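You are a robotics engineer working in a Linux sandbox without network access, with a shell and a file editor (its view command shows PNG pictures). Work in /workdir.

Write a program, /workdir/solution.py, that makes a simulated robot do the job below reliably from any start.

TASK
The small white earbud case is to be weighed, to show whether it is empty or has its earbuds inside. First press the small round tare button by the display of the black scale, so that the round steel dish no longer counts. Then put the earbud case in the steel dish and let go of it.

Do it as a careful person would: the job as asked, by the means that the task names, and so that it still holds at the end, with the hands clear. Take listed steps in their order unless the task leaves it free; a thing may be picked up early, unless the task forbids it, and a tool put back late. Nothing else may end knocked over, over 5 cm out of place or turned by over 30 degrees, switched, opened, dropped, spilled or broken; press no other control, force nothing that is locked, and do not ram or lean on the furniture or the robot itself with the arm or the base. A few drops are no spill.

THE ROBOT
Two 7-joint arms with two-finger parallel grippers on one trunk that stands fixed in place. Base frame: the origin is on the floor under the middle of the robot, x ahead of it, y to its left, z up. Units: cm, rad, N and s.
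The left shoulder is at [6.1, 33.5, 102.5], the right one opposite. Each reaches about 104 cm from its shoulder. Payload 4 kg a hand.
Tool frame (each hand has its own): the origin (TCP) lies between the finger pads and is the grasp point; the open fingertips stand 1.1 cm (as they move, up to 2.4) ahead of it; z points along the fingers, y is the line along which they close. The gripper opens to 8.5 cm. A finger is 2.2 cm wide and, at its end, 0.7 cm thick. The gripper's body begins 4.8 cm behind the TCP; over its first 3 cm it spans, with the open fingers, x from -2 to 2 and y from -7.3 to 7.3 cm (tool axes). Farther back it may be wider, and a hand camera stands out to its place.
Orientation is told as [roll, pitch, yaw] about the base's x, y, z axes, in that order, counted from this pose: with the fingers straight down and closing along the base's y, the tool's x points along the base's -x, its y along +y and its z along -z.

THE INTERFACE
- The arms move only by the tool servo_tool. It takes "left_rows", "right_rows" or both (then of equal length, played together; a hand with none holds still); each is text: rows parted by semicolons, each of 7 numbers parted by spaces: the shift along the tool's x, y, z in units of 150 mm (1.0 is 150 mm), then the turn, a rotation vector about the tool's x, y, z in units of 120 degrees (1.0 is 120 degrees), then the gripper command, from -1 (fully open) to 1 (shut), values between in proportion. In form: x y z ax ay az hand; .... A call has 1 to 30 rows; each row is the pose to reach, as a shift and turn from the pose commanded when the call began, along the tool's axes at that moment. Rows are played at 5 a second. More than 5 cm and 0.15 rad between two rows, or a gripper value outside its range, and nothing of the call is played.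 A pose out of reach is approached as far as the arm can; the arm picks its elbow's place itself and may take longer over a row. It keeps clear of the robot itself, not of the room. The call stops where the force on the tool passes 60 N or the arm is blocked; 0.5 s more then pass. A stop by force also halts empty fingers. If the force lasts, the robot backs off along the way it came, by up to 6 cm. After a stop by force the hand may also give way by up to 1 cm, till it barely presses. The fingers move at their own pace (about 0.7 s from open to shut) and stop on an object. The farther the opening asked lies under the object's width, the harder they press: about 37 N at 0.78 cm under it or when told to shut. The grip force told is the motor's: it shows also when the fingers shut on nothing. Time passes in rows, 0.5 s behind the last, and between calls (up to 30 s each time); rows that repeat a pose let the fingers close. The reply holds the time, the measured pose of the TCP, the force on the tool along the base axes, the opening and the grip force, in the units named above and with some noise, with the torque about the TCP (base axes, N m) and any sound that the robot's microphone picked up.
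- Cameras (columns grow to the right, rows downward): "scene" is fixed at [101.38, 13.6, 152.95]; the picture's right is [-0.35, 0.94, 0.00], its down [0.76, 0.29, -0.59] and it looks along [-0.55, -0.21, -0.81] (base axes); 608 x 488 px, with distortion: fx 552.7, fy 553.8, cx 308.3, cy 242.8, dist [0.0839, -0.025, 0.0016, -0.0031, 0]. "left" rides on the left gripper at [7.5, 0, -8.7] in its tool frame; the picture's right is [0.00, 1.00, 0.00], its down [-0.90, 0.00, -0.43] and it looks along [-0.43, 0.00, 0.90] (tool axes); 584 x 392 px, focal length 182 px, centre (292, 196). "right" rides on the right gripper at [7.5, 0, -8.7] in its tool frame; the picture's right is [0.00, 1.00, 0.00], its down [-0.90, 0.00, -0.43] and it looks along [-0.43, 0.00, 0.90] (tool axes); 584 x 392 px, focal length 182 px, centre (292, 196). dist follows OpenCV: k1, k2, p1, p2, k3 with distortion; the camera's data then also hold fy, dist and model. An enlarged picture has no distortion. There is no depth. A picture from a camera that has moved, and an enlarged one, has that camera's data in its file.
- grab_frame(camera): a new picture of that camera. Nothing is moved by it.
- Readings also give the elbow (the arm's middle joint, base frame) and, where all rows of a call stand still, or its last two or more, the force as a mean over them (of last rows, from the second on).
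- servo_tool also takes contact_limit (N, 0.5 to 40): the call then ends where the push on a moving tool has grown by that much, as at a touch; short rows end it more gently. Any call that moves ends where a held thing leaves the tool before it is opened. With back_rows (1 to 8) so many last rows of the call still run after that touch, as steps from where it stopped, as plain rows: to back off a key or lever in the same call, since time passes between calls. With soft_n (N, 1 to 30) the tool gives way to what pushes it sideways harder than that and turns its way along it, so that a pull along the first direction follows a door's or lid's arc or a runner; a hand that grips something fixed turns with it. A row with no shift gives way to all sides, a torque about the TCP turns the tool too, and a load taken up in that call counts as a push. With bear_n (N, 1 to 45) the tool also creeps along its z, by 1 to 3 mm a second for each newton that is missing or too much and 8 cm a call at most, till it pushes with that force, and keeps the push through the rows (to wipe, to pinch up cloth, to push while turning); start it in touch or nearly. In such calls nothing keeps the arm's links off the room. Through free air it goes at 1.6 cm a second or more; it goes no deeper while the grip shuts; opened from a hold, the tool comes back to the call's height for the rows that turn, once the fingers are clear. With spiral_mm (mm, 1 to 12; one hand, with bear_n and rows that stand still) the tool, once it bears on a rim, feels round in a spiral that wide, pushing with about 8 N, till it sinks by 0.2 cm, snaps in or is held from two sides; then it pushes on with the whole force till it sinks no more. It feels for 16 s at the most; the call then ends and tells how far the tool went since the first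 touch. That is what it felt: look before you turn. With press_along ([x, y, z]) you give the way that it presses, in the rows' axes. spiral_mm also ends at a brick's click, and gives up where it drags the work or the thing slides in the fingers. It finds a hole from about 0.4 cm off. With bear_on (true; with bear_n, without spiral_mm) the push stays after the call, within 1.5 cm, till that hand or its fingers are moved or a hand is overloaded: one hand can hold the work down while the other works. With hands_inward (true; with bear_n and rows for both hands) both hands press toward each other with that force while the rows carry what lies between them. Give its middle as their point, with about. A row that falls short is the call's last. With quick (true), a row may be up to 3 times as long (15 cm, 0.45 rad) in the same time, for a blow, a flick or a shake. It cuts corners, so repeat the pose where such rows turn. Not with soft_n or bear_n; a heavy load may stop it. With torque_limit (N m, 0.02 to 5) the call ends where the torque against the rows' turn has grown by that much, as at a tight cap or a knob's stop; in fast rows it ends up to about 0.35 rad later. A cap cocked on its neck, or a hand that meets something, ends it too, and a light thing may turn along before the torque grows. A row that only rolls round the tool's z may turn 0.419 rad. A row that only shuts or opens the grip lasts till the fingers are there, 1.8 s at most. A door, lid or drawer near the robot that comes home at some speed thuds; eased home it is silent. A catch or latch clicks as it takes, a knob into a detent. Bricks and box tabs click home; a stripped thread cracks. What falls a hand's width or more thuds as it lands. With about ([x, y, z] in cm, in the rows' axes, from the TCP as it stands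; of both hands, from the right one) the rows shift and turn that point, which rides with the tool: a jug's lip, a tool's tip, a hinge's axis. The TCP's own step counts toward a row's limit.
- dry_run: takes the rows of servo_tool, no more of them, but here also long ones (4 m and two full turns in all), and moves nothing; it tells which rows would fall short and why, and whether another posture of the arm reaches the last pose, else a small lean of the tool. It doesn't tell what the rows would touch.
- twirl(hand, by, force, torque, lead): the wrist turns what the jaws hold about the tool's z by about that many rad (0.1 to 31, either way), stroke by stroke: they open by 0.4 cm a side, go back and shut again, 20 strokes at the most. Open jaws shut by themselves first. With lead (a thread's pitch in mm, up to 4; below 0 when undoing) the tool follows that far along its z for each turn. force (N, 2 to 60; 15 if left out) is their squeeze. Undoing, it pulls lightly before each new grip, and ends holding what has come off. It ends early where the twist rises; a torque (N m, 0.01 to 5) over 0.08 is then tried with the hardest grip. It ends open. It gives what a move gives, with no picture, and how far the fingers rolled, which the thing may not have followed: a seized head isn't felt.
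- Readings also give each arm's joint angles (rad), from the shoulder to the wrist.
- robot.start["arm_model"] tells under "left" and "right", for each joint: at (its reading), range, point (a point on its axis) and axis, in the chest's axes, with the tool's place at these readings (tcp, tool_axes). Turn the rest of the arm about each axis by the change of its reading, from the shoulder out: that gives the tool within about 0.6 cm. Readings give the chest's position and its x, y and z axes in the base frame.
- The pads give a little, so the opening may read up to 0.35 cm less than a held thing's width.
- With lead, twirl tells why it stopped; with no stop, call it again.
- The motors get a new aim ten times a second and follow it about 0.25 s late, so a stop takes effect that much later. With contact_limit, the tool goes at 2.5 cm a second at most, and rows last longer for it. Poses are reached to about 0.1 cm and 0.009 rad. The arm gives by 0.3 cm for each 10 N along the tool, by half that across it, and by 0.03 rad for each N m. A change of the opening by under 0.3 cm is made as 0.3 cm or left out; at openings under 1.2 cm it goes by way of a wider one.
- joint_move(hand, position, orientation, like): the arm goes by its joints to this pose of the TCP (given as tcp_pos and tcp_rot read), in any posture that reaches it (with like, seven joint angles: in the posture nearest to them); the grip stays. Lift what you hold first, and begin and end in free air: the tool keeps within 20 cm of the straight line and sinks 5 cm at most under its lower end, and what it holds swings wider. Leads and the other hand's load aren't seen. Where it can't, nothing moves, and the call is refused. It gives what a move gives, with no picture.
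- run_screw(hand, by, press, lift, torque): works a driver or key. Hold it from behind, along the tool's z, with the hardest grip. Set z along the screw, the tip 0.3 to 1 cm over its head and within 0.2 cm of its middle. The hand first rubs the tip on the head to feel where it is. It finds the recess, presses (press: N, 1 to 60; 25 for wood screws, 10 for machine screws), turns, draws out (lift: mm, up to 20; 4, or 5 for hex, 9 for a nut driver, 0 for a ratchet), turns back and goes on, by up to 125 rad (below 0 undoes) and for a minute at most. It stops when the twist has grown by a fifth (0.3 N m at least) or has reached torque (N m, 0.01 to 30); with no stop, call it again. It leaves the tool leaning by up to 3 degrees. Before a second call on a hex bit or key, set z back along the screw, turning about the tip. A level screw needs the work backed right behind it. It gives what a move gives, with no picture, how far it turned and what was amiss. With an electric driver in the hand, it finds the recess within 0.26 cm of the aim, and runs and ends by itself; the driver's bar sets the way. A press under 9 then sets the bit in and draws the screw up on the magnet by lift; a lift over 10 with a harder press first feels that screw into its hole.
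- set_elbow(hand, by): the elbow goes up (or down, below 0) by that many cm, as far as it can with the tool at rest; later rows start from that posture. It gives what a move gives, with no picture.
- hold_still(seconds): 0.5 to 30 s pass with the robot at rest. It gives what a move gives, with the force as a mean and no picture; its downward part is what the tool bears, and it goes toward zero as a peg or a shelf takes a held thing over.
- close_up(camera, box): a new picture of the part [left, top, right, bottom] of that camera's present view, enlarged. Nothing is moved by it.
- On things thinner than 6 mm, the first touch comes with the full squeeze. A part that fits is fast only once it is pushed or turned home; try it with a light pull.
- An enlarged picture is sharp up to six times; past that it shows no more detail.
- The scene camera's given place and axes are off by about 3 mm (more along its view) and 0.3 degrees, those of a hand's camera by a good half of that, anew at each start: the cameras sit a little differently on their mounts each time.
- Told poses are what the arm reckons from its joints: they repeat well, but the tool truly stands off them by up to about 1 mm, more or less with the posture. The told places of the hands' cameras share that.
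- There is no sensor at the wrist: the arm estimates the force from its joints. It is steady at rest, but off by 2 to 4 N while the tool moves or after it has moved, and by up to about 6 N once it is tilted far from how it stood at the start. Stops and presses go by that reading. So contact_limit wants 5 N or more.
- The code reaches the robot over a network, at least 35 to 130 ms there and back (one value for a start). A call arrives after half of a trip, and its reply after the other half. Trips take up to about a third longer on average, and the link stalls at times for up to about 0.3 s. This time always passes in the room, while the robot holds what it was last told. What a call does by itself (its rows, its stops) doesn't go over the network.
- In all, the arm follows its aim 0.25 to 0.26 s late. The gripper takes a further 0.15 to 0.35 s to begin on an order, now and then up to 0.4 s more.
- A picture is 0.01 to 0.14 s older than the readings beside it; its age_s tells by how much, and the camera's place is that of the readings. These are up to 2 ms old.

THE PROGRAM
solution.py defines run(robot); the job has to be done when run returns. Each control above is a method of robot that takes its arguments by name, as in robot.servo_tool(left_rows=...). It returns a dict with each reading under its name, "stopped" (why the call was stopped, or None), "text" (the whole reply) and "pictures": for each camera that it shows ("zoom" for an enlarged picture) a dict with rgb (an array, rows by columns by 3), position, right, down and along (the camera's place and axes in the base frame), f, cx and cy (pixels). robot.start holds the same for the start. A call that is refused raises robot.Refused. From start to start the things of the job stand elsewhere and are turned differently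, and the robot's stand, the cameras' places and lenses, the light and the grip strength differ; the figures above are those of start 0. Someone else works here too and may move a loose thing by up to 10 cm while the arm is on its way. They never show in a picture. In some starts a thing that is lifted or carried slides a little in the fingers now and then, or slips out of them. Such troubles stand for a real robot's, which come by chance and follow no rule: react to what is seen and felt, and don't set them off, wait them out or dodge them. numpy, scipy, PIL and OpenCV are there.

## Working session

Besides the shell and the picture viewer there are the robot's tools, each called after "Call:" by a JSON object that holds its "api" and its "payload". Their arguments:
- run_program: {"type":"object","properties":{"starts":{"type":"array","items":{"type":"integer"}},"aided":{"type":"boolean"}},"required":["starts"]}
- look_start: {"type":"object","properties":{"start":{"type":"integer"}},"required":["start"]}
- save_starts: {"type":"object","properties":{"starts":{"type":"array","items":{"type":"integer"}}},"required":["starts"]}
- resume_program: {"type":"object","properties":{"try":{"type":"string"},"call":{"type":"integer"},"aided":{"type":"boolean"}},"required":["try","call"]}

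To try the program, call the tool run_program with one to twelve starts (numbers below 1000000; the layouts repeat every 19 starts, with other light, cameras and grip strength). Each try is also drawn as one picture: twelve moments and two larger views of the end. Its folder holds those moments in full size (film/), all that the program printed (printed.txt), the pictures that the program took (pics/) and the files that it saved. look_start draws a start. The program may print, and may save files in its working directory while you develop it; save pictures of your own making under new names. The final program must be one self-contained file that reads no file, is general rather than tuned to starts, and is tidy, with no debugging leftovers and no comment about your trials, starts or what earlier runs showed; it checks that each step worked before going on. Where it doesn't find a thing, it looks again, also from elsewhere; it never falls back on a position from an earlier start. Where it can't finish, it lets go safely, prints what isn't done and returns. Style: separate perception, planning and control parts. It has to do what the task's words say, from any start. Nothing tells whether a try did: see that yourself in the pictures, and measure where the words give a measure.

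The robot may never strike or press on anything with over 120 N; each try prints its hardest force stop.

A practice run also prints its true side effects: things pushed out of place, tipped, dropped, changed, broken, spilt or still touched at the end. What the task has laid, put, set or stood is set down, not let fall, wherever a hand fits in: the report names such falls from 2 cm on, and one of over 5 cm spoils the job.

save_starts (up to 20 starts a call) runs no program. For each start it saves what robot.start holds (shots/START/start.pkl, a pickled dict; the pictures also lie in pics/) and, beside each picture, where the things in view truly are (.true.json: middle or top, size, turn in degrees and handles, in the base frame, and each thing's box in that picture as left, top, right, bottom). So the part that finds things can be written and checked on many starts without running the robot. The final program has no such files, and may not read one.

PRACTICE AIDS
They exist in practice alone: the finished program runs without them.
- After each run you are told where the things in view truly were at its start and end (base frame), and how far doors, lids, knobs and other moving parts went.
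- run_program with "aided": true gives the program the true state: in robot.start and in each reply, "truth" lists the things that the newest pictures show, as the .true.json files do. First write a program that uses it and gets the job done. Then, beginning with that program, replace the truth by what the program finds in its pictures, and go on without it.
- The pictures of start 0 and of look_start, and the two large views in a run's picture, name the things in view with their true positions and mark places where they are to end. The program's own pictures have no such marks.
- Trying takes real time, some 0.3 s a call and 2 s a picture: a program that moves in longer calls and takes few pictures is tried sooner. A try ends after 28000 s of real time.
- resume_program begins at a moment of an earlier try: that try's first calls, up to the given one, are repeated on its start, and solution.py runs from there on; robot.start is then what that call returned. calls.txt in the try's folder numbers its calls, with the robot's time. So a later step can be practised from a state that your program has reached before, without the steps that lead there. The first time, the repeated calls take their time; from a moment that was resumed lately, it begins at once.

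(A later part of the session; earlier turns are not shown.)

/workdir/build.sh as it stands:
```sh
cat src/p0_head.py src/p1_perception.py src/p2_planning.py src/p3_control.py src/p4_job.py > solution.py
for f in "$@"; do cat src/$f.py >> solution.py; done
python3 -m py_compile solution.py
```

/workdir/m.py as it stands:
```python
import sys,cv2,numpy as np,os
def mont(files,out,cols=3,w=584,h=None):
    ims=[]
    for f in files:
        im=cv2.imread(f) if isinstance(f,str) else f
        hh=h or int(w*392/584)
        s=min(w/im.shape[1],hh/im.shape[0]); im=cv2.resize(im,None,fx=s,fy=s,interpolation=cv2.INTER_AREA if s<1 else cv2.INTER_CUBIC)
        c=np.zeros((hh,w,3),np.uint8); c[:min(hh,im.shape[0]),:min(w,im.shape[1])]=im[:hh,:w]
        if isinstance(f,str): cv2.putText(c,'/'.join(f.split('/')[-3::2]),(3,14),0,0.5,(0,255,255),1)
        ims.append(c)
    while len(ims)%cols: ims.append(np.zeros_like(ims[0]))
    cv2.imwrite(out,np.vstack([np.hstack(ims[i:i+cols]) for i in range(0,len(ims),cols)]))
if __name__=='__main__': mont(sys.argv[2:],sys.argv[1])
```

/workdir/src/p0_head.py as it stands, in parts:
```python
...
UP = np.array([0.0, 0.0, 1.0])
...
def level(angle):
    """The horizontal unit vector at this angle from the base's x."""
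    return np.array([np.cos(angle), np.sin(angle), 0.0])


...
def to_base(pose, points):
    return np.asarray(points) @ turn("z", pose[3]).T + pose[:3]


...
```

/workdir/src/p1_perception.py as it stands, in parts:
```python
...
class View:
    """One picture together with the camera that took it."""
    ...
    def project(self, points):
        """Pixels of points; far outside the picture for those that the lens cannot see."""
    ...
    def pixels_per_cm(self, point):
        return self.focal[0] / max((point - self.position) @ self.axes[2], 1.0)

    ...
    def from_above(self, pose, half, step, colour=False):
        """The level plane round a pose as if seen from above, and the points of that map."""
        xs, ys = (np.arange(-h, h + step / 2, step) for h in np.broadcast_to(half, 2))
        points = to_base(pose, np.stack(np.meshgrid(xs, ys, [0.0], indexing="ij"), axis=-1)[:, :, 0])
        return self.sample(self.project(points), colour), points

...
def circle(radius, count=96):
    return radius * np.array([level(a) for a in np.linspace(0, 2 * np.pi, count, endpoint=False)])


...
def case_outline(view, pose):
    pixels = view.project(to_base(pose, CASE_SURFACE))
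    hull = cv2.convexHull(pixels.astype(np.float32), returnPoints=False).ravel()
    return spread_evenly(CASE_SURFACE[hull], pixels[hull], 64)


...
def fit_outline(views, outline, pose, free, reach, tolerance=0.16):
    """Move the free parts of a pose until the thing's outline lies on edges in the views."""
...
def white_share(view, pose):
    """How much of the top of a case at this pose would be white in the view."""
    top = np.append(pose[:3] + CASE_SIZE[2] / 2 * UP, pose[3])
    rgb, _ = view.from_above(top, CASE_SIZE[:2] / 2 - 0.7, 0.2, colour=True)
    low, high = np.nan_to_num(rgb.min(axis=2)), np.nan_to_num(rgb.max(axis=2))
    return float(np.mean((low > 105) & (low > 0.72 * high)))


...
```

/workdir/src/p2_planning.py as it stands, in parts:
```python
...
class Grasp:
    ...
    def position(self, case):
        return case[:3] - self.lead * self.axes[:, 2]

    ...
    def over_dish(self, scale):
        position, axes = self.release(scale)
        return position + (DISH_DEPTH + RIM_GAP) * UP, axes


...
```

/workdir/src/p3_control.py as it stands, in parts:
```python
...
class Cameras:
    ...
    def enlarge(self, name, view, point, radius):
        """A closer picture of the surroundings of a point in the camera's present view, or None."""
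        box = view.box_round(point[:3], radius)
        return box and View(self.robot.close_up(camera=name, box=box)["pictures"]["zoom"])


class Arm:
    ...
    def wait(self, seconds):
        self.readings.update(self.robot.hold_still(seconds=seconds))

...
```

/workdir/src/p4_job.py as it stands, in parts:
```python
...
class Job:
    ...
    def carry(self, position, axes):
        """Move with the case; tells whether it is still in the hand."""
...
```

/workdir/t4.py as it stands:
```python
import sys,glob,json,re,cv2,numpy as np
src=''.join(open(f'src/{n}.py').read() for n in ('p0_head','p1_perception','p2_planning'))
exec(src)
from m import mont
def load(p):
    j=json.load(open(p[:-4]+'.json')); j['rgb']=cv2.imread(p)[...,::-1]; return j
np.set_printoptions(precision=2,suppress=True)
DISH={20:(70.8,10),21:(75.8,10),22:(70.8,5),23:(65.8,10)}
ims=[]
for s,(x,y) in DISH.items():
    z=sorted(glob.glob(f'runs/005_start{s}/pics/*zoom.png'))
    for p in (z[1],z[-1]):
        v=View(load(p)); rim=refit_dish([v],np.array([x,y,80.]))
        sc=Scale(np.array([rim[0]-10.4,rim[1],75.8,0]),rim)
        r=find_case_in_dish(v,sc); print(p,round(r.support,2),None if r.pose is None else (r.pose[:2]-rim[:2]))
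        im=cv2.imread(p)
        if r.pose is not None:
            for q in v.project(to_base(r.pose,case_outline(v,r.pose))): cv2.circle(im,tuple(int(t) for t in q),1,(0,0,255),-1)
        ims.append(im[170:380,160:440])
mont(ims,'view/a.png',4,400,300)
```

```bash
cd /workdir && for s in 27 29; do echo == $s; grep -v "refit_dish\|find_cases\|track_dish\|can_pass\|rank_" runs/006_start$s/trace.txt | sed -n '17,200p' | sed 's/q4567 \[[^]]*\]//' | cut -c1-190; done; echo; grep -h "out of reach\|blocked\|fall short" runs/006*/trace.txt | cut -c1-220; grep -H "can_pass.*False\|-> None" runs/006*/trace.txt | cut -c1-150
```

```text
== 27
locate_case [scene, left, right] -> [ 57.84 -18.82  75.     0.44]
  choose_grasp [ 57.84 -18.82  75.     0.44] -> Grasp(right h25 t10 r10 o7.6)
  play t30.8 right 25  [ 53.91 -20.64  86.45] w 7.64 F [1.6, 1.2, -0.9]  
hover_over [ 57.84 -18.82  75.     0.44] -> [Grasp(right h25 t10 r10 o7.6), [ 57.67 -18.69  75.     0.43]]
  play t32.7 right 5  [ 57.49 -18.74  79.49] w 7.64 F [0.2, 1.3, 0.0]  
  still_there [ 57.67 -18.69  75.     0.43] -> [ 57.66 -18.65  75.     0.44]
  play t33.9 right 3  [ 57.4  -18.83  78.74] w 7.64 F [0.9, 2.8, -0.6]  
  play t36.1 right 8 {'contact_limit': 7} [ 57.4  -18.74  76.5 ] w 7.64 F [0.8, 1.0, 0.1]  
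  still_there [ 57.66 -18.65  75.     0.44] -> [ 57.7  -18.65  75.     0.43]
  play t38.3 right 1  [ 57.43 -18.73  76.5 ] w 4.6 F [0.9, 1.1, 0.0]  
pick Grasp(right h25 t10 r10 o7.6) [ 57.67 -18.69  75.     0.43] -> True
  play t40.0 right 6  [ 57.43 -18.66  84.39] w 0.84 F [0.5, 2.1, -0.9]  ['stopped in row 6 (right hand): the held thing left the tool; the commanded pose is now the measured one']
carry_to_dish Grasp(right h25 t10 r10 o7.6) -> False
play t42.7 right 3  [ 57.51 -18.68  87.99] w 0.0 F [0.3, 1.0, -2.7]  
play t44.3 right 1  [ 57.51 -18.67  87.97] w 8.52 F [0.3, 1.1, -2.7]  
locate_case [scene, left, right] -> [ 57.71 -16.99  75.     0.44]
  choose_grasp [ 57.71 -16.99  75.     0.44] -> Grasp(left h-65 t5 r5 o7.6)
  play t48.6 right 13  [ 43.93 -42.04 104.04] w 8.52 F [0.9, 2.6, -0.9]  
  play t54.0 left 24  [ 55.87 -13.28  86.44] w 7.6 F [-2.4, -0.5, -1.1]  
hover_over [ 57.71 -16.99  75.     0.44] -> [Grasp(left h-65 t5 r5 o7.6), [ 57.76 -16.79  75.     0.43]]
  play t55.9 left 5  [ 57.75 -16.65  79.38] w 7.6 F [-1.2, 0.9, -1.4]  
  still_there [ 57.76 -16.79  75.     0.43] -> [ 57.73 -16.75  75.     0.43]
  play t57.2 left 3  [ 57.65 -16.63  78.6 ] w 7.6 F [0.3, 1.1, 0.5]  
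  play t59.3 left 8 {'contact_limit': 7} [ 57.7  -16.68  76.45] w 7.6 F [-2.3, -0.3, 0.3]  
  still_there [ 57.73 -16.75  75.     0.43] -> [ 57.72 -16.7   75.     0.42]
  play t61.3 left 1  [ 57.7  -16.69  76.53] w 5.0 F [-2.8, 0.1, 2.1]  
pick Grasp(left h-65 t5 r5 o7.6) [ 57.76 -16.79  75.     0.43] -> True
  play t63.1 left 6  [ 57.65 -16.73  84.32] w 5.0 F [-3.5, -0.2, -2.0]  
  play t67.0 left 17  [70.82  5.09 84.16] w 5.0 F [-1.9, 0.1, -0.6]  
carry_to_dish Grasp(left h-65 t5 r5 o7.6) -> True
  play t71.2 left 21 {'contact_limit': 5} [70.79  4.98 79.82] w 5.0 F [-1.9, 0.4, 2.2]  ['stopped in row 17 (left hand): the force on the tool changed by as much as was asked; the commanded 
  play t73.6 left 1  [70.8   4.98 79.82] w 6.8 F [-1.7, 0.2, 1.6]  
set_down Grasp(left h-65 t5 r5 o7.6) -> True
  play t74.8 left 3  [70.74  5.04 84.87] w 6.8 F [-0.4, -0.1, -0.9]  
  play t76.0 left 3  [69.38  5.69 87.99] w 6.8 F [-2.3, -1.1, -1.3]  
  play t80.3 left 19  [ 43.79  41.95 103.84] w 6.8 F [-1.6, -1.8, -1.4]  
  play t84.7 right 19  [ 50.09 -18.51 100.11] w 8.52 F [1.8, 2.4, -2.1]  
  play t89.0 right 19  [56.11  5.04 96.1 ] w 8.52 F [0.3, 0.4, -1.8]  
  find_display [70.67  5.15 80.  ] -> [60.36  5.13 75.8  -0.  ]
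  read_display [60.36  5.13 75.8  -0.  ] -> weight
  dish_is_filled  -> True
case_is_weighed  -> True
play t93.8 right 20  [ 43.78 -42.01 104.05] w 8.52 F [1.0, 2.0, -1.1]  
== 29
locate_case [scene, left, right] -> [ 67.81 -26.25  75.06  -0.09]
  choose_grasp [ 67.81 -26.25  75.06  -0.09] -> Grasp(right h-5 t20 r20 o7.6)
  play t29.3 right 16  [ 53.58 -33.96  95.27] w 7.64 F [-0.3, 0.0, 1.8]  
  play t33.1 right 16  [ 63.3  -25.79  86.6 ] w 7.64 F [-0.8, -0.2, 1.5]  
hover_over [ 67.81 -26.25  75.06  -0.09] -> [Grasp(right h-5 t20 r20 o7.6), [ 67.41 -26.17  75.06  -0.11]]
  play t34.8 right 4  [ 66.79 -26.13  79.62] w 7.64 F [0.0, 1.5, 1.5]  
  still_there [ 67.41 -26.17  75.06  -0.11] -> [ 67.46 -26.18  75.06  -0.09]
  play t36.1 right 3  [ 66.94 -26.11  78.89] w 7.64 F [-1.0, -0.3, 2.4]  
  play t38.3 right 8 {'contact_limit': 7} [ 66.9  -26.13  76.55] w 7.64 F [0.2, 1.1, 1.6]  
  still_there [ 67.46 -26.18  75.06  -0.09] -> [ 67.48 -26.19  75.06  -0.09]
  play t40.3 right 1  [ 66.9  -26.13  76.57] w 4.59 F [0.2, 1.0, 1.8]  
pick Grasp(right h-5 t20 r20 o7.6) [ 67.41 -26.17  75.06  -0.11] -> True
  play t42.1 right 6  [ 66.88 -26.16  84.54] w 3.51 F [-0.4, -0.3, 2.3]  ['stopped in row 6 (right hand): the held thing left the tool; the commanded pose is now the measured one']
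carry_to_dish Grasp(right h-5 t20 r20 o7.6) -> False
play t44.9 right 3  [ 66.86 -26.15  88.05] w 0.0 F [-0.8, 0.2, 1.8]  
play t46.6 right 1  [ 66.86 -26.15  88.05] w 8.48 F [-0.8, 0.2, 1.9]  
locate_case [scene, left, right] -> [ 65.08 -28.5   75.06   1.53]
  choose_grasp [ 65.08 -28.5   75.06   1.53] -> Grasp(right h-3 t20 r20 o7.6)
  play t49.5 right 4  [ 60.55 -28.31  86.7 ] w 7.59 F [0.4, 0.1, 1.0]  
hover_over [ 65.08 -28.5   75.06   1.53] -> [Grasp(right h-3 t20 r20 o7.6), [ 65.07 -28.55  75.06   1.52]]
  play t51.5 right 5  [ 64.52 -28.53  79.5 ] w 7.59 F [-0.6, 0.3, 1.3]  
  still_there [ 65.07 -28.55  75.06   1.52] -> [ 65.08 -28.56  75.06   1.53]
  play t52.8 right 3  [ 64.51 -28.5   78.88] w 7.59 F [-1.3, -0.5, 1.6]  
  play t55.0 right 8 {'contact_limit': 7} [ 64.51 -28.51  76.6 ] w 7.59 F [-0.1, -0.2, 1.7]  
  still_there [ 65.08 -28.56  75.06   1.53] -> [ 65.11 -28.56  75.06   1.52]
  play t57.0 right 1  [ 64.54 -28.56  76.64] w 5.0 F [-0.5, 0.4, 3.7]  
pick Grasp(right h-3 t20 r20 o7.6) [ 65.07 -28.55  75.06   1.52] -> True
  play t58.8 right 6  [ 64.54 -28.54  84.5 ] w 5.0 F [-0.3, 0.3, 0.9]  
  play t64.7 right 28  [69.96 14.63 84.25] w 1.27 F [-0.6, 0.4, 1.9]  ['stopped in row 27 (right hand): the held thing left the tool; the commanded pose is now the measured one']
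carry_to_dish Grasp(right h-3 t20 r20 o7.6) -> False
play t67.4 right 3  [69.93 14.61 87.99] w 0.0 F [-1.2, -0.4, 2.4]  
play t69.0 right 1  [69.94 14.61 88.01] w 8.48 F [-1.1, -0.5, 2.5]  
locate_case [scene, left, right] -> None
  play t77.0 right 26  [ 44.13 -42.02 104.21] w 8.48 F [-1.1, -0.2, 1.9]  
  play t80.2 left 13  [55.92 14.96 96.24] w 8.53 F [-3.9, 1.4, -2.7]  
  find_display [70.66 14.95 80.06] -> [60.27 14.93 75.86 -0.  ]
  read_display [60.27 14.93 75.86 -0.  ] -> weight
  dish_is_filled  -> True
case_is_weighed  -> True
play t83.6 left 13  [ 43.99  42.05 104.  ] w 8.53 F [-1.0, 0.6, -1.2]  

runs/006_start24/trace.txt:  still_there [ 66.85 -36.52  75.02   1.6 ] -> None
runs/006_start25/trace.txt:  still_there [ 57.16 -24.99  75.06   1.77] -> None
runs/006_start29/trace.txt:locate_case [scene, left, right] -> None
runs/006_start30/trace.txt:  still_there [ 76.45 -34.13  75.05   1.07] -> None
runs/006_start32/trace.txt:  still_there [ 82.06 -36.02  75.03  -0.16] -> None
runs/006_start35/trace.txt:  still_there [ 69.14 -24.49  75.07   0.17] -> None
```

View /workdir/runs/006_start29/film.png

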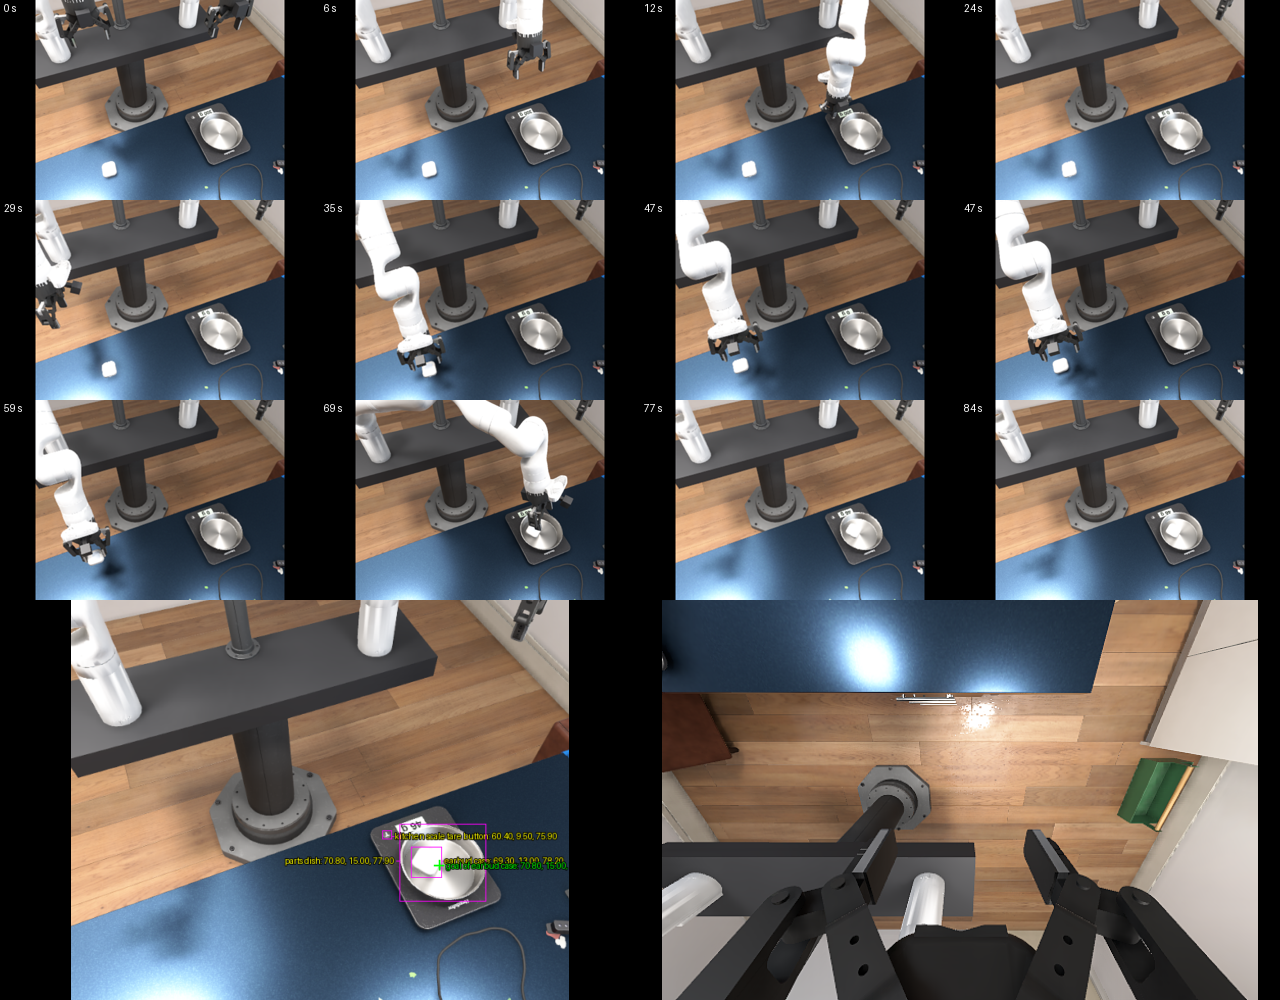

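```bash
cd /workdir && cat > src/drop.py <<'E'


CARRY_ATTEMPTS = 30
_ctd = Job.carry_to_dish
_drops = [0]
def _dropper(self, grasp):
    import pickle
    if _drops[0] >= 6: return _ctd(self, grasp)
    rng = np.random.default_rng(int(abs(self.cameras.robot.start["right_tcp_pos"][0]) * 1000) + _drops[0]); _drops[0] += 1
    arm = self.carrier; robot = self.cameras.robot
    goal, axes = grasp.over_dish(self.scale)
    if not self.carry(np.append(arm.position[:2], goal[2]), grasp.axes): return False
    way = level(np.radians(rng.uniform(-125, -60)))
    if not self.carry(goal + 19 * way, axes): return False
    d = rng.uniform(8.0, 13.0)
    P = [goal + r * way for r in np.arange(17.5, 2, -1.5)]
    rows = []
    for p in P:
        arm.opening = 0 if np.linalg.norm(p - goal) > d + 1.5 else 6.5
        rows.append(arm.rows([(p, axes)])[arm.side + "_rows"])
    arm.readings.update(robot.servo_tool(**{arm.side + "_rows": "; ".join(rows)}))
    arm.wait(1.0)
    r = robot.grab_frame(camera="scene")
    self.cameras.enlarge("scene", View(r["pictures"]["scene"]), self.scale.rim - 8 * np.array([0, 1, .5]), 13)
    T = r["truth"]; T = T["things"] if isinstance(T, dict) else T
    c = [t for t in T if t["name"] == "earbud case"]
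    print("drop d%.1f" % d, (np.array(c[0]["centre"]) - [*self.scale.rim[:2], 0]).round(1) if c else None, file=open("drops.txt", "a"))
    open("drops.txt", "a").write("   %s\n" % (c[0] if c else None))
    self.last_seen = goal + d * way
    return False
Job.carry_to_dish = _dropper
_print = print
def print(*a, **k):
    if "file" in k or a[0].startswith(("Done", "Not")): _print(*a, **k)
E
sh build.sh dev drop; grep -n "truth" src/aided.py | head -5
```

```text
53:    T={t['name']:t for t in robot.start['truth']}
55:        T.update({t['name']:t for t in r['truth']});c=dict(r['pictures'][key]);log.append(dict(tag=tag,cam=c,truth=dict(T),seen=[t['name'] for t in r['truth']],state={k:v for k,v in st['last'].items() if k.startswith(('left_','right_'))}));return c
```

Call:
{"api": "run_program", "payload": {"starts": [2,5,9,14,16,10], "aided": true}}

```text
start 2: the program ran to its end; ended at 94 s after 63 calls; force stops 0; side effects: none; picture: runs/007_start2/film.png
truly, at the start (base frame, cm): kitchen scale tare button middle [65.4, 4.5, 75.9], slid to -0.0 (shut 0.0, open 0.2); earbud case middle [67.0, -7.1, 75.0], turned -101.0 degrees; parts dish middle [75.8, 10.0, 77.9], turned -90.0 degrees; kitchen scale middle [74.0, 10.0, 74.9], turned -90.0 degrees
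truly, at the end (base frame, cm): kitchen scale tare button middle [65.4, 4.5, 75.9], slid to -0.0 (shut 0.0, open 0.2); earbud case middle [61.1, -20.2, 75.0], turned 70.0 degrees; parts dish middle [75.8, 10.0, 77.9], turned -90.0 degrees
truly, parts that move: kitchen scale tare button slides from 0 (shut) to 2 (open) mm: -0 at the start, -0 to 1.5 on the way, -0 at the end; soldering station power button slides from 0 (shut) to 2 (open) mm: -0 at the start, -0 to -0 on the way, -0 at the end; temperature dial turns from 0 (shut) to 270 (open) degrees: 135 at the start, 135 to 135 on the way, 135 at the end; top desk drawer unit drawer slides from 0 (shut) to 455 (open) mm: 0 at the start, 0 to 0 on the way, 0 at the end
Not done: putting the case in the dish (the way to the dish is blocked).

start 5: the program ran to its end; ended at 1278 s after 1108 calls; force stops 0; side effects: none; picture: runs/007_start5/film.png
truly, at the start (base frame, cm): kitchen scale tare button middle [60.4, -0.5, 75.9], slid to -0.0 (shut 0.0, open 0.2); earbud case middle [67.0, -36.6, 75.0], turned 92.0 degrees; parts dish middle [70.8, 5.0, 77.9], turned -90.0 degrees; kitchen scale middle [69.0, 5.0, 74.9], turned -90.0 degrees
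truly, at the end (base frame, cm): kitchen scale tare button middle [60.4, -0.5, 75.9], slid to -0.0 (shut 0.0, open 0.2); earbud case middle [76.4, -8.2, 76.5], turned -55.0 degrees; parts dish middle [70.8, 5.0, 77.9], turned -90.0 degrees; white foam tray middle [71.5, 60.0, 75.1], turned -93.0 degrees
truly, parts that move: kitchen scale tare button slides from 0 (shut) to 2 (open) mm: -0 at the start, -0 to 1.5 on the way, -0 at the end; soldering station power button slides from 0 (shut) to 2 (open) mm: -0 at the start, -0 to -0 on the way, -0 at the end; temperature dial turns from 0 (shut) to 270 (open) degrees: 135 at the start, 135 to 135 on the way, 135 at the end; top desk drawer unit drawer slides from 0 (shut) to 455 (open) mm: 0 at the start, 0 to 0 on the way, 0 at the end; middle desk drawer unit drawer slides from 0 (shut) to 455 (open) mm: 0 at the start, 0 to 0 on the way, 0 at the end
Not done: putting the case in the dish (the earbud case could not be brought into the dish).

start 9: the program ran to its end; ended at 122 s after 96 calls; force stops 0; side effects: none; picture: runs/007_start9/film.png
truly, at the start (base frame, cm): kitchen scale tare button middle [65.4, -0.5, 75.9], slid to -0.0 (shut 0.0, open 0.2); earbud case middle [76.1, -23.2, 75.0], turned -133.0 degrees; parts dish middle [75.8, 5.0, 77.9], turned -90.0 degrees
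truly, at the end (base frame, cm): kitchen scale tare button middle [65.4, -0.5, 75.9], slid to -0.0 (shut 0.0, open 0.2); earbud case middle [69.0, -10.9, 75.0], turned 151.0 degrees; parts dish middle [75.8, 5.0, 77.9], turned -90.0 degrees
truly, parts that move: kitchen scale tare button slides from 0 (shut) to 2 (open) mm: -0 at the start, -0 to 1.5 on the way, -0 at the end; soldering station power button slides from 0 (shut) to 2 (open) mm: -0 at the start, -0 to -0 on the way, -0 at the end; temperature dial turns from 0 (shut) to 270 (open) degrees: 135 at the start, 135 to 135 on the way, 135 at the end; top desk drawer unit drawer slides from 0 (shut) to 455 (open) mm: 0 at the start, 0 to 0 on the way, 0 at the end; tester power button slides from 0 (shut) to 2 (open) mm: -0 at the start, -0 to -0 on the way, -0 at the end
Not done: putting the case in the dish (the way to the dish is blocked).

start 14: the program ran to its end; ended at 401 s after 457 calls; force stops 0; side effects: none; picture: runs/007_start14/film.png
truly, at the start (base frame, cm): kitchen scale tare button middle [55.4, -0.5, 75.9], slid to -0.0 (shut 0.0, open 0.2); earbud case middle [54.1, -36.4, 75.0], turned -83.0 degrees; parts dish middle [65.8, 5.0, 77.9], turned -90.0 degrees; kitchen scale middle [64.0, 5.0, 74.9], turned -90.0 degrees
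truly, at the end (base frame, cm): kitchen scale tare button middle [55.4, -0.5, 75.9], slid to -0.0 (shut 0.0, open 0.2); earbud case middle [71.9, -7.9, 75.0], turned 55.0 degrees; parts dish middle [65.8, 5.0, 77.9], turned -90.0 degrees; white foam tray middle [66.5, 60.0, 75.1], turned -93.0 degrees
truly, parts that move: kitchen scale tare button slides from 0 (shut) to 2 (open) mm: -0 at the start, -0 to 1.6 on the way, -0 at the end; soldering station power button slides from 0 (shut) to 2 (open) mm: -0 at the start, -0 to -0 on the way, -0 at the end; temperature dial turns from 0 (shut) to 270 (open) degrees: 135 at the start, 135 to 135 on the way, 135 at the end; top desk drawer unit drawer slides from 0 (shut) to 455 (open) mm: 0 at the start, 0 to 0 on the way, 0 at the end
Not done: putting the case in the dish (the earbud case could not be brought into the dish).

start 16: the program ran to its end; ended at 230 s after 175 calls; force stops 0; side effects: none; picture: runs/007_start16/film.png
truly, at the start (base frame, cm): kitchen scale tare button middle [65.4, 4.5, 75.9], slid to -0.0 (shut 0.0, open 0.2); earbud case middle [69.3, -24.6, 75.0], turned 10.0 degrees; parts dish middle [75.8, 10.0, 77.9], turned -90.0 degrees; kitchen scale middle [74.0, 10.0, 74.9], turned -90.0 degrees
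truly, at the end (base frame, cm): kitchen scale tare button middle [65.4, 4.5, 75.9], slid to -0.0 (shut 0.0, open 0.2); earbud case middle [75.9, 10.4, 78.2], turned -19.0 degrees; parts dish middle [75.8, 10.0, 77.9], turned -90.0 degrees
truly, parts that move: kitchen scale tare button slides from 0 (shut) to 2 (open) mm: -0 at the start, -0 to 1.6 on the way, -0 at the end; soldering station power button slides from 0 (shut) to 2 (open) mm: -0 at the start, -0 to -0 on the way, -0 at the end; temperature dial turns from 0 (shut) to 270 (open) degrees: 135 at the start, 135 to 135 on the way, 135 at the end; top desk drawer unit drawer slides from 0 (shut) to 455 (open) mm: 0 at the start, 0 to 0 on the way, 0 at the end
Done: the earbud case lies in the dish of the tared scale.

start 10: the program ran to its end; ended at 229 s after 176 calls; force stops 0; side effects: none; picture: runs/007_start10/film.png
truly, at the start (base frame, cm): kitchen scale tare button middle [60.4, 9.5, 75.9], slid to -0.0 (shut 0.0, open 0.2); earbud case middle [67.5, -26.1, 75.0], turned 175.0 degrees; parts dish middle [70.8, 15.0, 77.9], turned -90.0 degrees; kitchen scale middle [69.0, 15.0, 74.9], turned -90.0 degrees
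truly, at the end (base frame, cm): kitchen scale tare button middle [60.4, 9.5, 75.9], slid to -0.0 (shut 0.0, open 0.2); earbud case middle [71.7, 15.2, 78.2], turned 30.0 degrees; parts dish middle [70.8, 15.0, 77.9], turned -90.0 degrees
truly, parts that move: kitchen scale tare button slides from 0 (shut) to 2 (open) mm: -0 at the start, -0 to 1.5 on the way, -0 at the end; soldering station power button slides from 0 (shut) to 2 (open) mm: -0 at the start, -0 to -0 on the way, -0 at the end; temperature dial turns from 0 (shut) to 270 (open) degrees: 135 at the start, 135 to 135 on the way, 135 at the end; top desk drawer unit drawer slides from 0 (shut) to 455 (open) mm: 0 at the start, 0 to 0 on the way, 0 at the end; middle desk drawer unit drawer slides from 0 (shut) to 455 (open) mm: 0 at the start, 0 to 0 on the way, 0 at the end
Done: the earbud case lies in the dish of the tared scale.
```

```bash
cd /workdir && sed -n 2p runs/007_start5/drops.txt | cut -c1-400; for s in 2 5 9 14 16 10; do echo == $s; grep "^drop" runs/007_start$s/drops.txt | tr '\n' ';'; echo; done; for s in 2 9; do echo == $s; grep -v "refit_dish\|find_cases\|track_dish\|rank_" runs/007_start$s/trace.txt | tail -16 | cut -c1-270; done
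```

```text
   {'name': 'earbud case', 'centre': [76.4, -8.2, 76.5], 'size': [5.0, 4.6, 2.0], 'yaw': -55.0, 'tilt': 90, 'foot_top_z': [74.0, 79.0]}
== 2
drop d10.0 [-14.7 -30.1  75. ];
== 5
drop d11.2 [  5.6 -13.4  76.5];
== 9
drop d10.5 [  2.5 -12.5  75. ];drop d10.9 [ -7. -16.  75.];
== 14
drop d12.5 [  9.3 -15.5  75. ];drop d9.2 [  6.1 -13.1  75. ];
== 16
drop d10.6 [ -5.3 -16.4  75. ];drop d10.2 [ -2.8 -17.6  75. ];
== 10
drop d11.8 [  4.6 -12.   75. ];drop d9.3 [ -0.  -23.6  75. ];drop d9.5 [  4.2 -11.8  75. ];drop d10.1 [  0.7 -11.1  75. ];drop d12.1 [ -2.1 -12.3  75. ];drop d11.2 [  0.1 -10.4  75.9];
== 2
  still_there [ 61.14 -20.21  75.02   1.21] -> [ 61.2  -20.2   75.02   1.19]
  play t61.2 left 3  [ 60.78 -20.08  78.73] w 7.63 F [1.5, 0.2, -0.4] q4567 [0.703, -0.293, 1.04, -0.356] 
  play t63.4 left 8 {'contact_limit': 7} [ 60.81 -20.04  76.55] w 7.63 F [1.5, -0.1, -0.6] q4567 [0.717, -0.295, 1.0, -0.354] 
  still_there [ 61.2  -20.2   75.02   1.19] -> [ 61.03 -20.16  75.02   1.22]
  play t65.6 left 1  [ 60.82 -20.05  76.6 ] w 5.0 F [1.4, -0.4, -0.4] q4567 [0.717, -0.295, 1.0, -0.356] 
pick Grasp(left h-20 t15 r15 o7.6) [ 61.14 -20.21  75.02   1.21] -> True
  play t67.4 left 6  [ 60.88 -20.03  84.43] w 5.0 F [0.2, 1.1, 0.4] q4567 [0.614, -0.309, 1.182, -0.363] 
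  play t70.3 left 18  [ 71.32 -13.9   84.36] w 5.0 F [0.6, -0.1, -0.4] q4567 [0.037, -0.407, 1.464, -0.311] ['left hand out of reach, approached as far as the arm can: row 9 (row 9: joint 4 at its end (1 is at the should']
  play t72.2 left 10  [ 72.21 -13.12  84.37] w 5.0 F [0.7, 0.3, 0.0] q4567 [0.028, -0.463, 1.461, -0.297] ['left hand out of reach, approached as far as the arm can: row 2 (row 2: joint 4 at its end (1 is at the should']
  play t75.5 left 10  [ 72.94 -12.5   84.37] w 5.0 F [0.3, 0.0, 0.5] q4567 [0.033, -0.553, 1.45, -0.283] ['left hand out of reach, approached as far as the arm can: row 2 (row 2: joint 4 at its end (1 is at the should']
play t79.1 left 7  [ 60.81 -19.98  84.38] w 5.0 F [1.8, 0.2, 0.2] q4567 [0.651, -0.485, 1.178, -0.284] 
play t84.3 left 23 {'contact_limit': 6} [ 60.89 -20.14  76.62] w 5.0 F [0.7, -1.1, 2.2] q4567 [0.714, -0.529, 1.037, -0.265] ['stopped in row 23 (left hand): the force on the tool changed by as much as was asked; the commanded pose now l']
play t85.5 left 1  [ 60.89 -20.14  76.61] w 7.63 F [0.7, -1.1, 1.5] q4567 [0.716, -0.529, 1.037, -0.265] 
play t86.7 left 3  [ 60.96 -20.13  81.61] w 7.63 F [0.9, 0.4, -0.5] q4567 [0.677, -0.503, 1.126, -0.278] 
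play t88.1 left 4  [ 58.61 -17.92  88.01] w 7.63 F [0.3, 0.0, 0.3] q4567 [0.833, -0.466, 1.136, -0.244] 
play t93.7 left 25  [ 44.07  42.08 103.97] w 7.63 F [1.4, -1.7, 0.1] q4567 [1.663, -0.222, 1.314, 0.492] 
== 9
  still_there [ 68.66 -10.84  75.09  -0.53] -> [ 68.71 -10.86  75.09  -0.51]
  play t93.8 left 3  [ 68.37 -10.74  78.8 ] w 7.64 F [-1.3, 1.1, 0.4] q4567 [0.656, -0.26, 1.084, -0.017] 
  play t96.0 left 8 {'contact_limit': 7} [ 68.48 -10.63  76.61] w 7.64 F [0.0, 0.8, -0.1] q4567 [0.67, -0.262, 1.044, -0.012] 
  still_there [ 68.71 -10.86  75.09  -0.51] -> [ 68.69 -10.85  75.09  -0.51]
  play t98.2 left 1  [ 68.49 -10.63  76.63] w 4.6 F [-0.1, 0.7, 0.0] q4567 [0.67, -0.262, 1.044, -0.012] 
pick Grasp(left h-29 t12 r12 o7.6) [ 68.66 -10.84  75.09  -0.53] -> True
  play t99.9 left 6  [ 68.52 -10.63  84.54] w 4.6 F [-0.5, 1.0, -1.7] q4567 [0.56, -0.241, 1.225, -0.026] 
  play t101.6 left 5  [ 71.   -12.3   84.41] w 4.6 F [0.1, -0.8, -0.9] q4567 [0.044, -0.321, 1.501, -0.166] ['left hand out of reach, approached as far as the arm can: row 3 (row 3: joint 4 at its end (1 is at the should']
  play t102.6 left 3  [ 71.14 -12.32  84.44] w 4.6 F [-0.3, 1.3, -0.2] q4567 [0.021, -0.321, 1.508, -0.178] ['left hand out of reach, approached as far as the arm can: row 1 (row 1: joint 4 at its end (1 is at the should']
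  play t105.1 left 3  [ 71.16 -12.38  84.44] w 4.6 F [-0.6, 1.5, 0.2] q4567 [0.019, -0.321, 1.506, -0.18] ['left hand out of reach, approached as far as the arm can: row 1 (row 1: joint 4 at its end (1 is at the should']
play t108.1 left 3  [ 68.5  -10.68  84.45] w 4.6 F [-0.8, -0.7, -1.2] q4567 [0.581, -0.314, 1.211, -0.014] 
play t113.2 left 23 {'contact_limit': 6} [ 68.57 -10.62  76.62] w 4.6 F [-0.5, 0.6, 1.1] q4567 [0.665, -0.318, 1.052, 0.0] ['stopped in row 23 (left hand): the force on the tool changed by as much as was asked; the commanded pose now l']
play t114.5 left 1  [ 68.57 -10.62  76.62] w 7.64 F [-0.2, 0.5, 0.6] q4567 [0.665, -0.318, 1.052, 0.0] 
play t115.7 left 3  [ 68.57 -10.67  81.64] w 7.64 F [-0.4, 0.4, -0.5] q4567 [0.62, -0.302, 1.148, -0.012] 
play t117.1 left 4  [65.94 -8.78 88.1 ] w 7.64 F [-0.9, -0.1, -0.7] q4567 [0.787, -0.279, 1.152, 0.007] 
play t122.2 left 23  [ 44.03  42.11 103.97] w 7.64 F [-0.7, -1.6, -0.4] q4567 [1.658, -0.136, 1.297, 0.389] 
```

```bash
cd /workdir && for s in 5 14; do echo == $s; grep -v "refit_dish\|track_dish\|rank_\|play" runs/007_start$s/trace.txt | tail -22 | cut -c1-170; done; python3 - <<'E'
from m import mont
import glob
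f=[]
for s in (5,14):
    z=sorted(glob.glob(f'runs/007_start{s}/pics/*.png'),key=lambda p:int(p.split('/')[-1].split('_')[0]))
    print(len(z)); f+=z[-6:]
mont(f,'view/a.png',4,400,280)
E
```

```text
== 5
locate_case [scene, left, right] -> None
case_is_weighed  -> False
    find_cases  -> []
    find_cases  -> [S([108.26  58.68  75.01   0.62] 0.67), S([103.87  54.68  75.01   0.75] 0.50), S([82.36 28.05 75.01  1.44] 0.47)]
    find_cases  -> [S([37.2  18.04 75.01  0.12] 0.52), S([ 51.03 -46.76  75.01   1.7 ] 0.47)]
  find_cases [108.26  58.68  75.01   0.62] 5 -> []
  find_cases [37.2  18.04 75.01  0.12] 5 -> []
  find_cases [37.2  18.04 75.01  0.12] 5 -> []
  find_cases [37.2  18.04 75.01  0.12] 5 -> [S([37.15 18.1  75.01  0.09] 0.53)]
  find_cases [103.87  54.68  75.01   0.75] 5 -> []
locate_case [scene, left, right] -> None
    find_cases  -> [S([ 77.75 -10.04  75.01   0.66] 0.70), S([76.06 53.57 75.01 -0.03] 0.45)]
    find_cases  -> []
  find_cases [ 77.75 -10.04  75.01   0.66] 5 -> []
  find_cases [ 77.75 -10.04  75.01   0.66] 5 -> [S([ 77.72 -10.01  75.01   0.66] 0.72)]
locate_case [left, scene] -> [ 77.72 -10.01  75.01   0.66]
  choose_grasp [ 77.72 -10.01  75.01   0.66] -> Grasp(right h38 t10 r10 o7.6)
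  find_cases [ 77.72 -10.01  75.01   0.66] 15 -> [S([80.97 -5.14 75.01  2.49] 0.45)]
  find_cases [ 77.72 -10.01  75.01   0.66] 15 -> []
  find_cases [ 77.72 -10.01  75.01   0.66] 15 -> [S([ 69.19 -14.95  75.01   2.32] 0.66)]
  find_cases [ 77.72 -10.01  75.01   0.66] 15 -> []
hover_over [ 77.72 -10.01  75.01   0.66] -> None
== 14
    find_cases  -> [S([71.46 -8.3  75.03  0.94] 0.94), S([ 35.04 -35.86  75.03   0.82] 0.67), S([ 42.65 -40.9   75.03   2.46] 0.61)]
    find_cases  -> [S([102.39  58.81  75.03   0.75] 0.61), S([38.64 24.89 75.03  1.63] 0.59), S([96.52 48.41 75.03 -0.39] 0.45)]
    find_cases  -> [S([71.91 -8.09 75.03  0.96] 1.00), S([ 90.95 -15.14  75.03   2.91] 0.55), S([ 90.2  -19.43  75.03   1.33] 0.55)]
  find_cases [71.91 -8.09 75.03  0.96] 5 -> [S([71.9  -8.08 75.03  0.96] 1.00)]
locate_case [scene, left, right] -> [71.9  -8.08 75.03  0.96]
  choose_grasp [71.9  -8.08 75.03  0.96] -> Grasp(right h55 t18 r18 o7.6)
  find_cases [71.9  -8.08 75.03  0.96] 15 -> [S([71.87 -8.13 75.03  0.95] 0.91)]
  can_pass right [[[71.6  -8.53 76.58], ], [[71.6  -8.53 83.58], ], [[65.37  4.96 84.48], ]] -> True
hover_over [71.9  -8.08 75.03  0.96] -> [Grasp(right h55 t18 r18 o7.6), [71.87 -8.13 75.03  0.95]]
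  still_there [71.87 -8.13 75.03  0.95] -> None
pick Grasp(right h55 t18 r18 o7.6) [71.87 -8.13 75.03  0.95] -> False
    find_cases  -> [S([71.46 -8.3  75.03  0.94] 0.94), S([ 42.97 -41.1   75.03   0.88] 0.67), S([ 35.23 -35.93  75.03   0.81] 0.66)]
    find_cases  -> [S([102.32  58.65  75.03   0.93] 0.59), S([38.64 24.89 75.03  1.63] 0.58), S([98.92 55.2  75.03  1.06] 0.52)]
    find_cases  -> [S([71.93 -8.07 75.03  0.96] 1.00), S([ 90.21 -19.46  75.03   1.33] 0.53), S([ 90.95 -15.15  75.03  -0.22] 0.52)]
  find_cases [71.93 -8.07 75.03  0.96] 5 -> [S([71.9  -8.08 75.03  0.96] 1.00)]
locate_case [scene, left, right] -> [71.9  -8.08 75.03  0.96]
  choose_grasp [71.9  -8.08 75.03  0.96] -> Grasp(right h55 t18 r18 o7.6)
  find_cases [71.9  -8.08 75.03  0.96] 15 -> [S([71.86 -8.16 75.03  0.97] 0.98)]
  can_pass right [[[71.59 -8.56 76.58], ], [[71.59 -8.56 83.58], ], [[65.37  4.96 84.48], ]] -> True
hover_over [71.9  -8.08 75.03  0.96] -> [Grasp(right h55 t18 r18 o7.6), [71.86 -8.16 75.03  0.97]]
  still_there [71.86 -8.16 75.03  0.97] -> None
pick Grasp(right h55 t18 r18 o7.6) [71.86 -8.16 75.03  0.97] -> False
770
215
```

View /workdir/view/a.png

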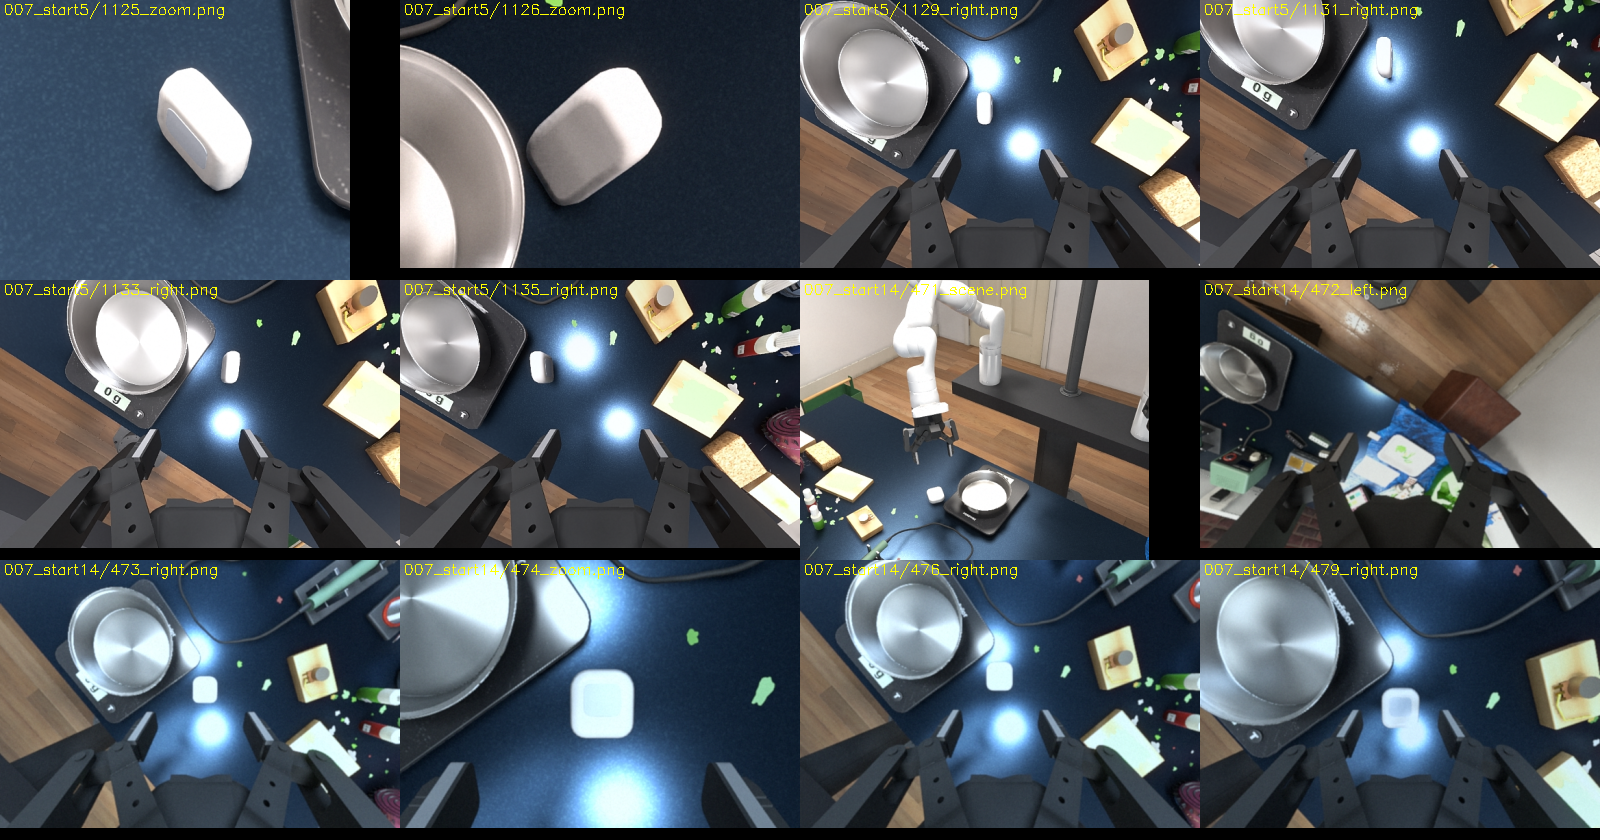

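```bash
cd /workdir && cat > t6.py <<'E'
exec(open('t4.py').read().split('np.set_print')[0])
np.set_printoptions(precision=2,suppress=True)
def draw(p,pose,r=70):
    v=View(load(p));im=cv2.resize(cv2.imread(p),None,fx=3,fy=3,interpolation=cv2.INTER_CUBIC)
    for q in v.project(to_base(pose,case_outline(v,pose))): cv2.circle(im,tuple(int(3*t+1) for t in q),1,(0,0,255),-1)
    c=(v.project(pose[:3])*3).astype(int);r=int(5*3*v.pixels_per_cm(pose[:3]))
    return im[max(c[1]-r,0):c[1]+r,max(c[0]-r,0):c[0]+r]
if __name__=='__main__':
  p='runs/007_start14/pics/479_right.png';v=View(load(p));c=np.array([71.86,-8.16,75.03,0.97])
  s=fit_outline([v],case_outline,c,(0,1,3),0.9);print(s,white_share(v,s.pose),white_share(v,c))
  rgb,_=v.from_above(np.append(c[:3]+UP,c[3]),1.6,0.8,True);print(rgb.round().reshape(-1,3)[::2])
  z=sorted(glob.glob('runs/007_start10/pics/*.png'))
  mont([draw(p,s.pose)]+z[-11:],'view/a.png',4,400,280)
E
python3 t6.py; tail -2 runs/007_start10/drops.txt; grep -v "refit_dish\|track_dish\|rank_" runs/007_start10/trace.txt | tail -36 | head -26| sed 's/q4567 \[[^]]*\]//' | cut -c1-150
```

```text
Sighting(pose=array([71.93, -8.02, 75.03,  0.94]), support=np.float64(0.828125)) 0.7616099071207431 0.7647058823529411
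[[209. 240. 253.]
 [204. 233. 254.]
 [199. 225. 245.]
 [203. 232. 253.]
 [203. 231. 254.]
 [205. 234. 254.]
 [165. 198. 234.]
 [205. 232. 254.]
 [157. 192. 228.]
 [174. 209. 243.]
 [199. 226. 249.]
 [176. 207. 238.]
 [208. 236. 255.]]
drop d11.2 [  0.1 -10.4  75.9]
   {'name': 'earbud case', 'centre': [71.3, 4.6, 75.9], 'size': [5.0, 4.6, 2.0], 'yaw': -41.0, 'tilt': 28, 'foot_top_z': [73.4, 78.4]}
play t176.6 right 1  [70.37 11.82 87.98] w 8.52 F [-0.8, 0.3, -0.8]  
    find_cases  -> [S([70.78  4.28 75.03 -0.68] 1.00), S([38.82 21.26 75.03  2.05] 0.50), S([44.29 13.29 75.03  0.36] 0.45)]
    find_cases  -> [S([50.69 29.59 75.03  1.44] 0.45)]
    find_cases  -> [S([67.64  1.06 75.03  1.7 ] 0.53), S([70.91  4.51 75.03  1.01] 0.50)]
  find_cases [70.78  4.28 75.03 -0.68] 5 -> []
  find_cases [70.78  4.28 75.03 -0.68] 5 -> [S([70.76  4.27 75.03 -0.68] 0.89)]
locate_case [scene, left, right] -> [70.76  4.27 75.03 -0.68]
  choose_grasp [70.76  4.27 75.03 -0.68] -> Grasp(left h-94 t2 r2 o7.6)
  play t183.7 right 25  [ 43.91 -41.93 104.04] w 8.52 F [-0.8, 0.3, -0.7]  
  play t188.3 left 20  [71.23  8.44 86.18] w 7.6 F [1.6, -1.2, -0.7]  
  find_cases [70.76  4.27 75.03 -0.68] 15 -> [S([71.46  4.94 75.03  2.36] 0.86)]
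  can_pass left [[[71.47  5.   76.41], ], [[71.47  5.   83.41], ], [[71.15 15.01 84.31], ]] -> True
hover_over [70.76  4.27 75.03 -0.68] -> [Grasp(left h-94 t2 r2 o7.6), [71.46  4.94 75.03  2.36]]
  play t190.0 left 4  [71.41  5.02 79.39] w 7.6 F [0.3, -0.3, -1.4]  
  still_there [71.46  4.94 75.03  2.36] -> [71.52  5.05 75.03  2.36]
  play t191.3 left 3  [71.55  5.11 78.63] w 7.6 F [2.1, 0.0, -0.6]  
  play t193.4 left 8 {'contact_limit': 7} [71.48  5.09 76.43] w 7.6 F [1.3, -1.2, -0.3]  
  still_there [71.52  5.05 75.03  2.36] -> [71.58  5.04 75.03  2.38]
  play t195.4 left 1  [71.52  5.17 76.47] w 5.56 F [1.3, -0.7, -1.3]  
pick Grasp(left h-94 t2 r2 o7.6) [71.46  4.94 75.03  2.36] -> True
  play t197.2 left 6  [71.49  5.14 84.26] w 5.56 F [2.6, -1.3, -1.5]  
  play t201.2 left 17  [71.15 15.   84.35] w 5.56 F [1.3, -0.7, -0.5]  
_dropper Grasp(left h-94 t2 r2 o7.6) -> True
  play t205.7 left 22 {'contact_limit': 5} [71.26 14.97 79.67] w 5.56 F [0.9, -1.4, 0.2]  ['stopped in row 19 (left hand): the force on the tool chang
  play t208.0 left 1  [71.15 15.   79.66] w 7.36 F [1.7, -1.3, -0.9]  
set_down Grasp(left h-94 t2 r2 o7.6) -> True
```

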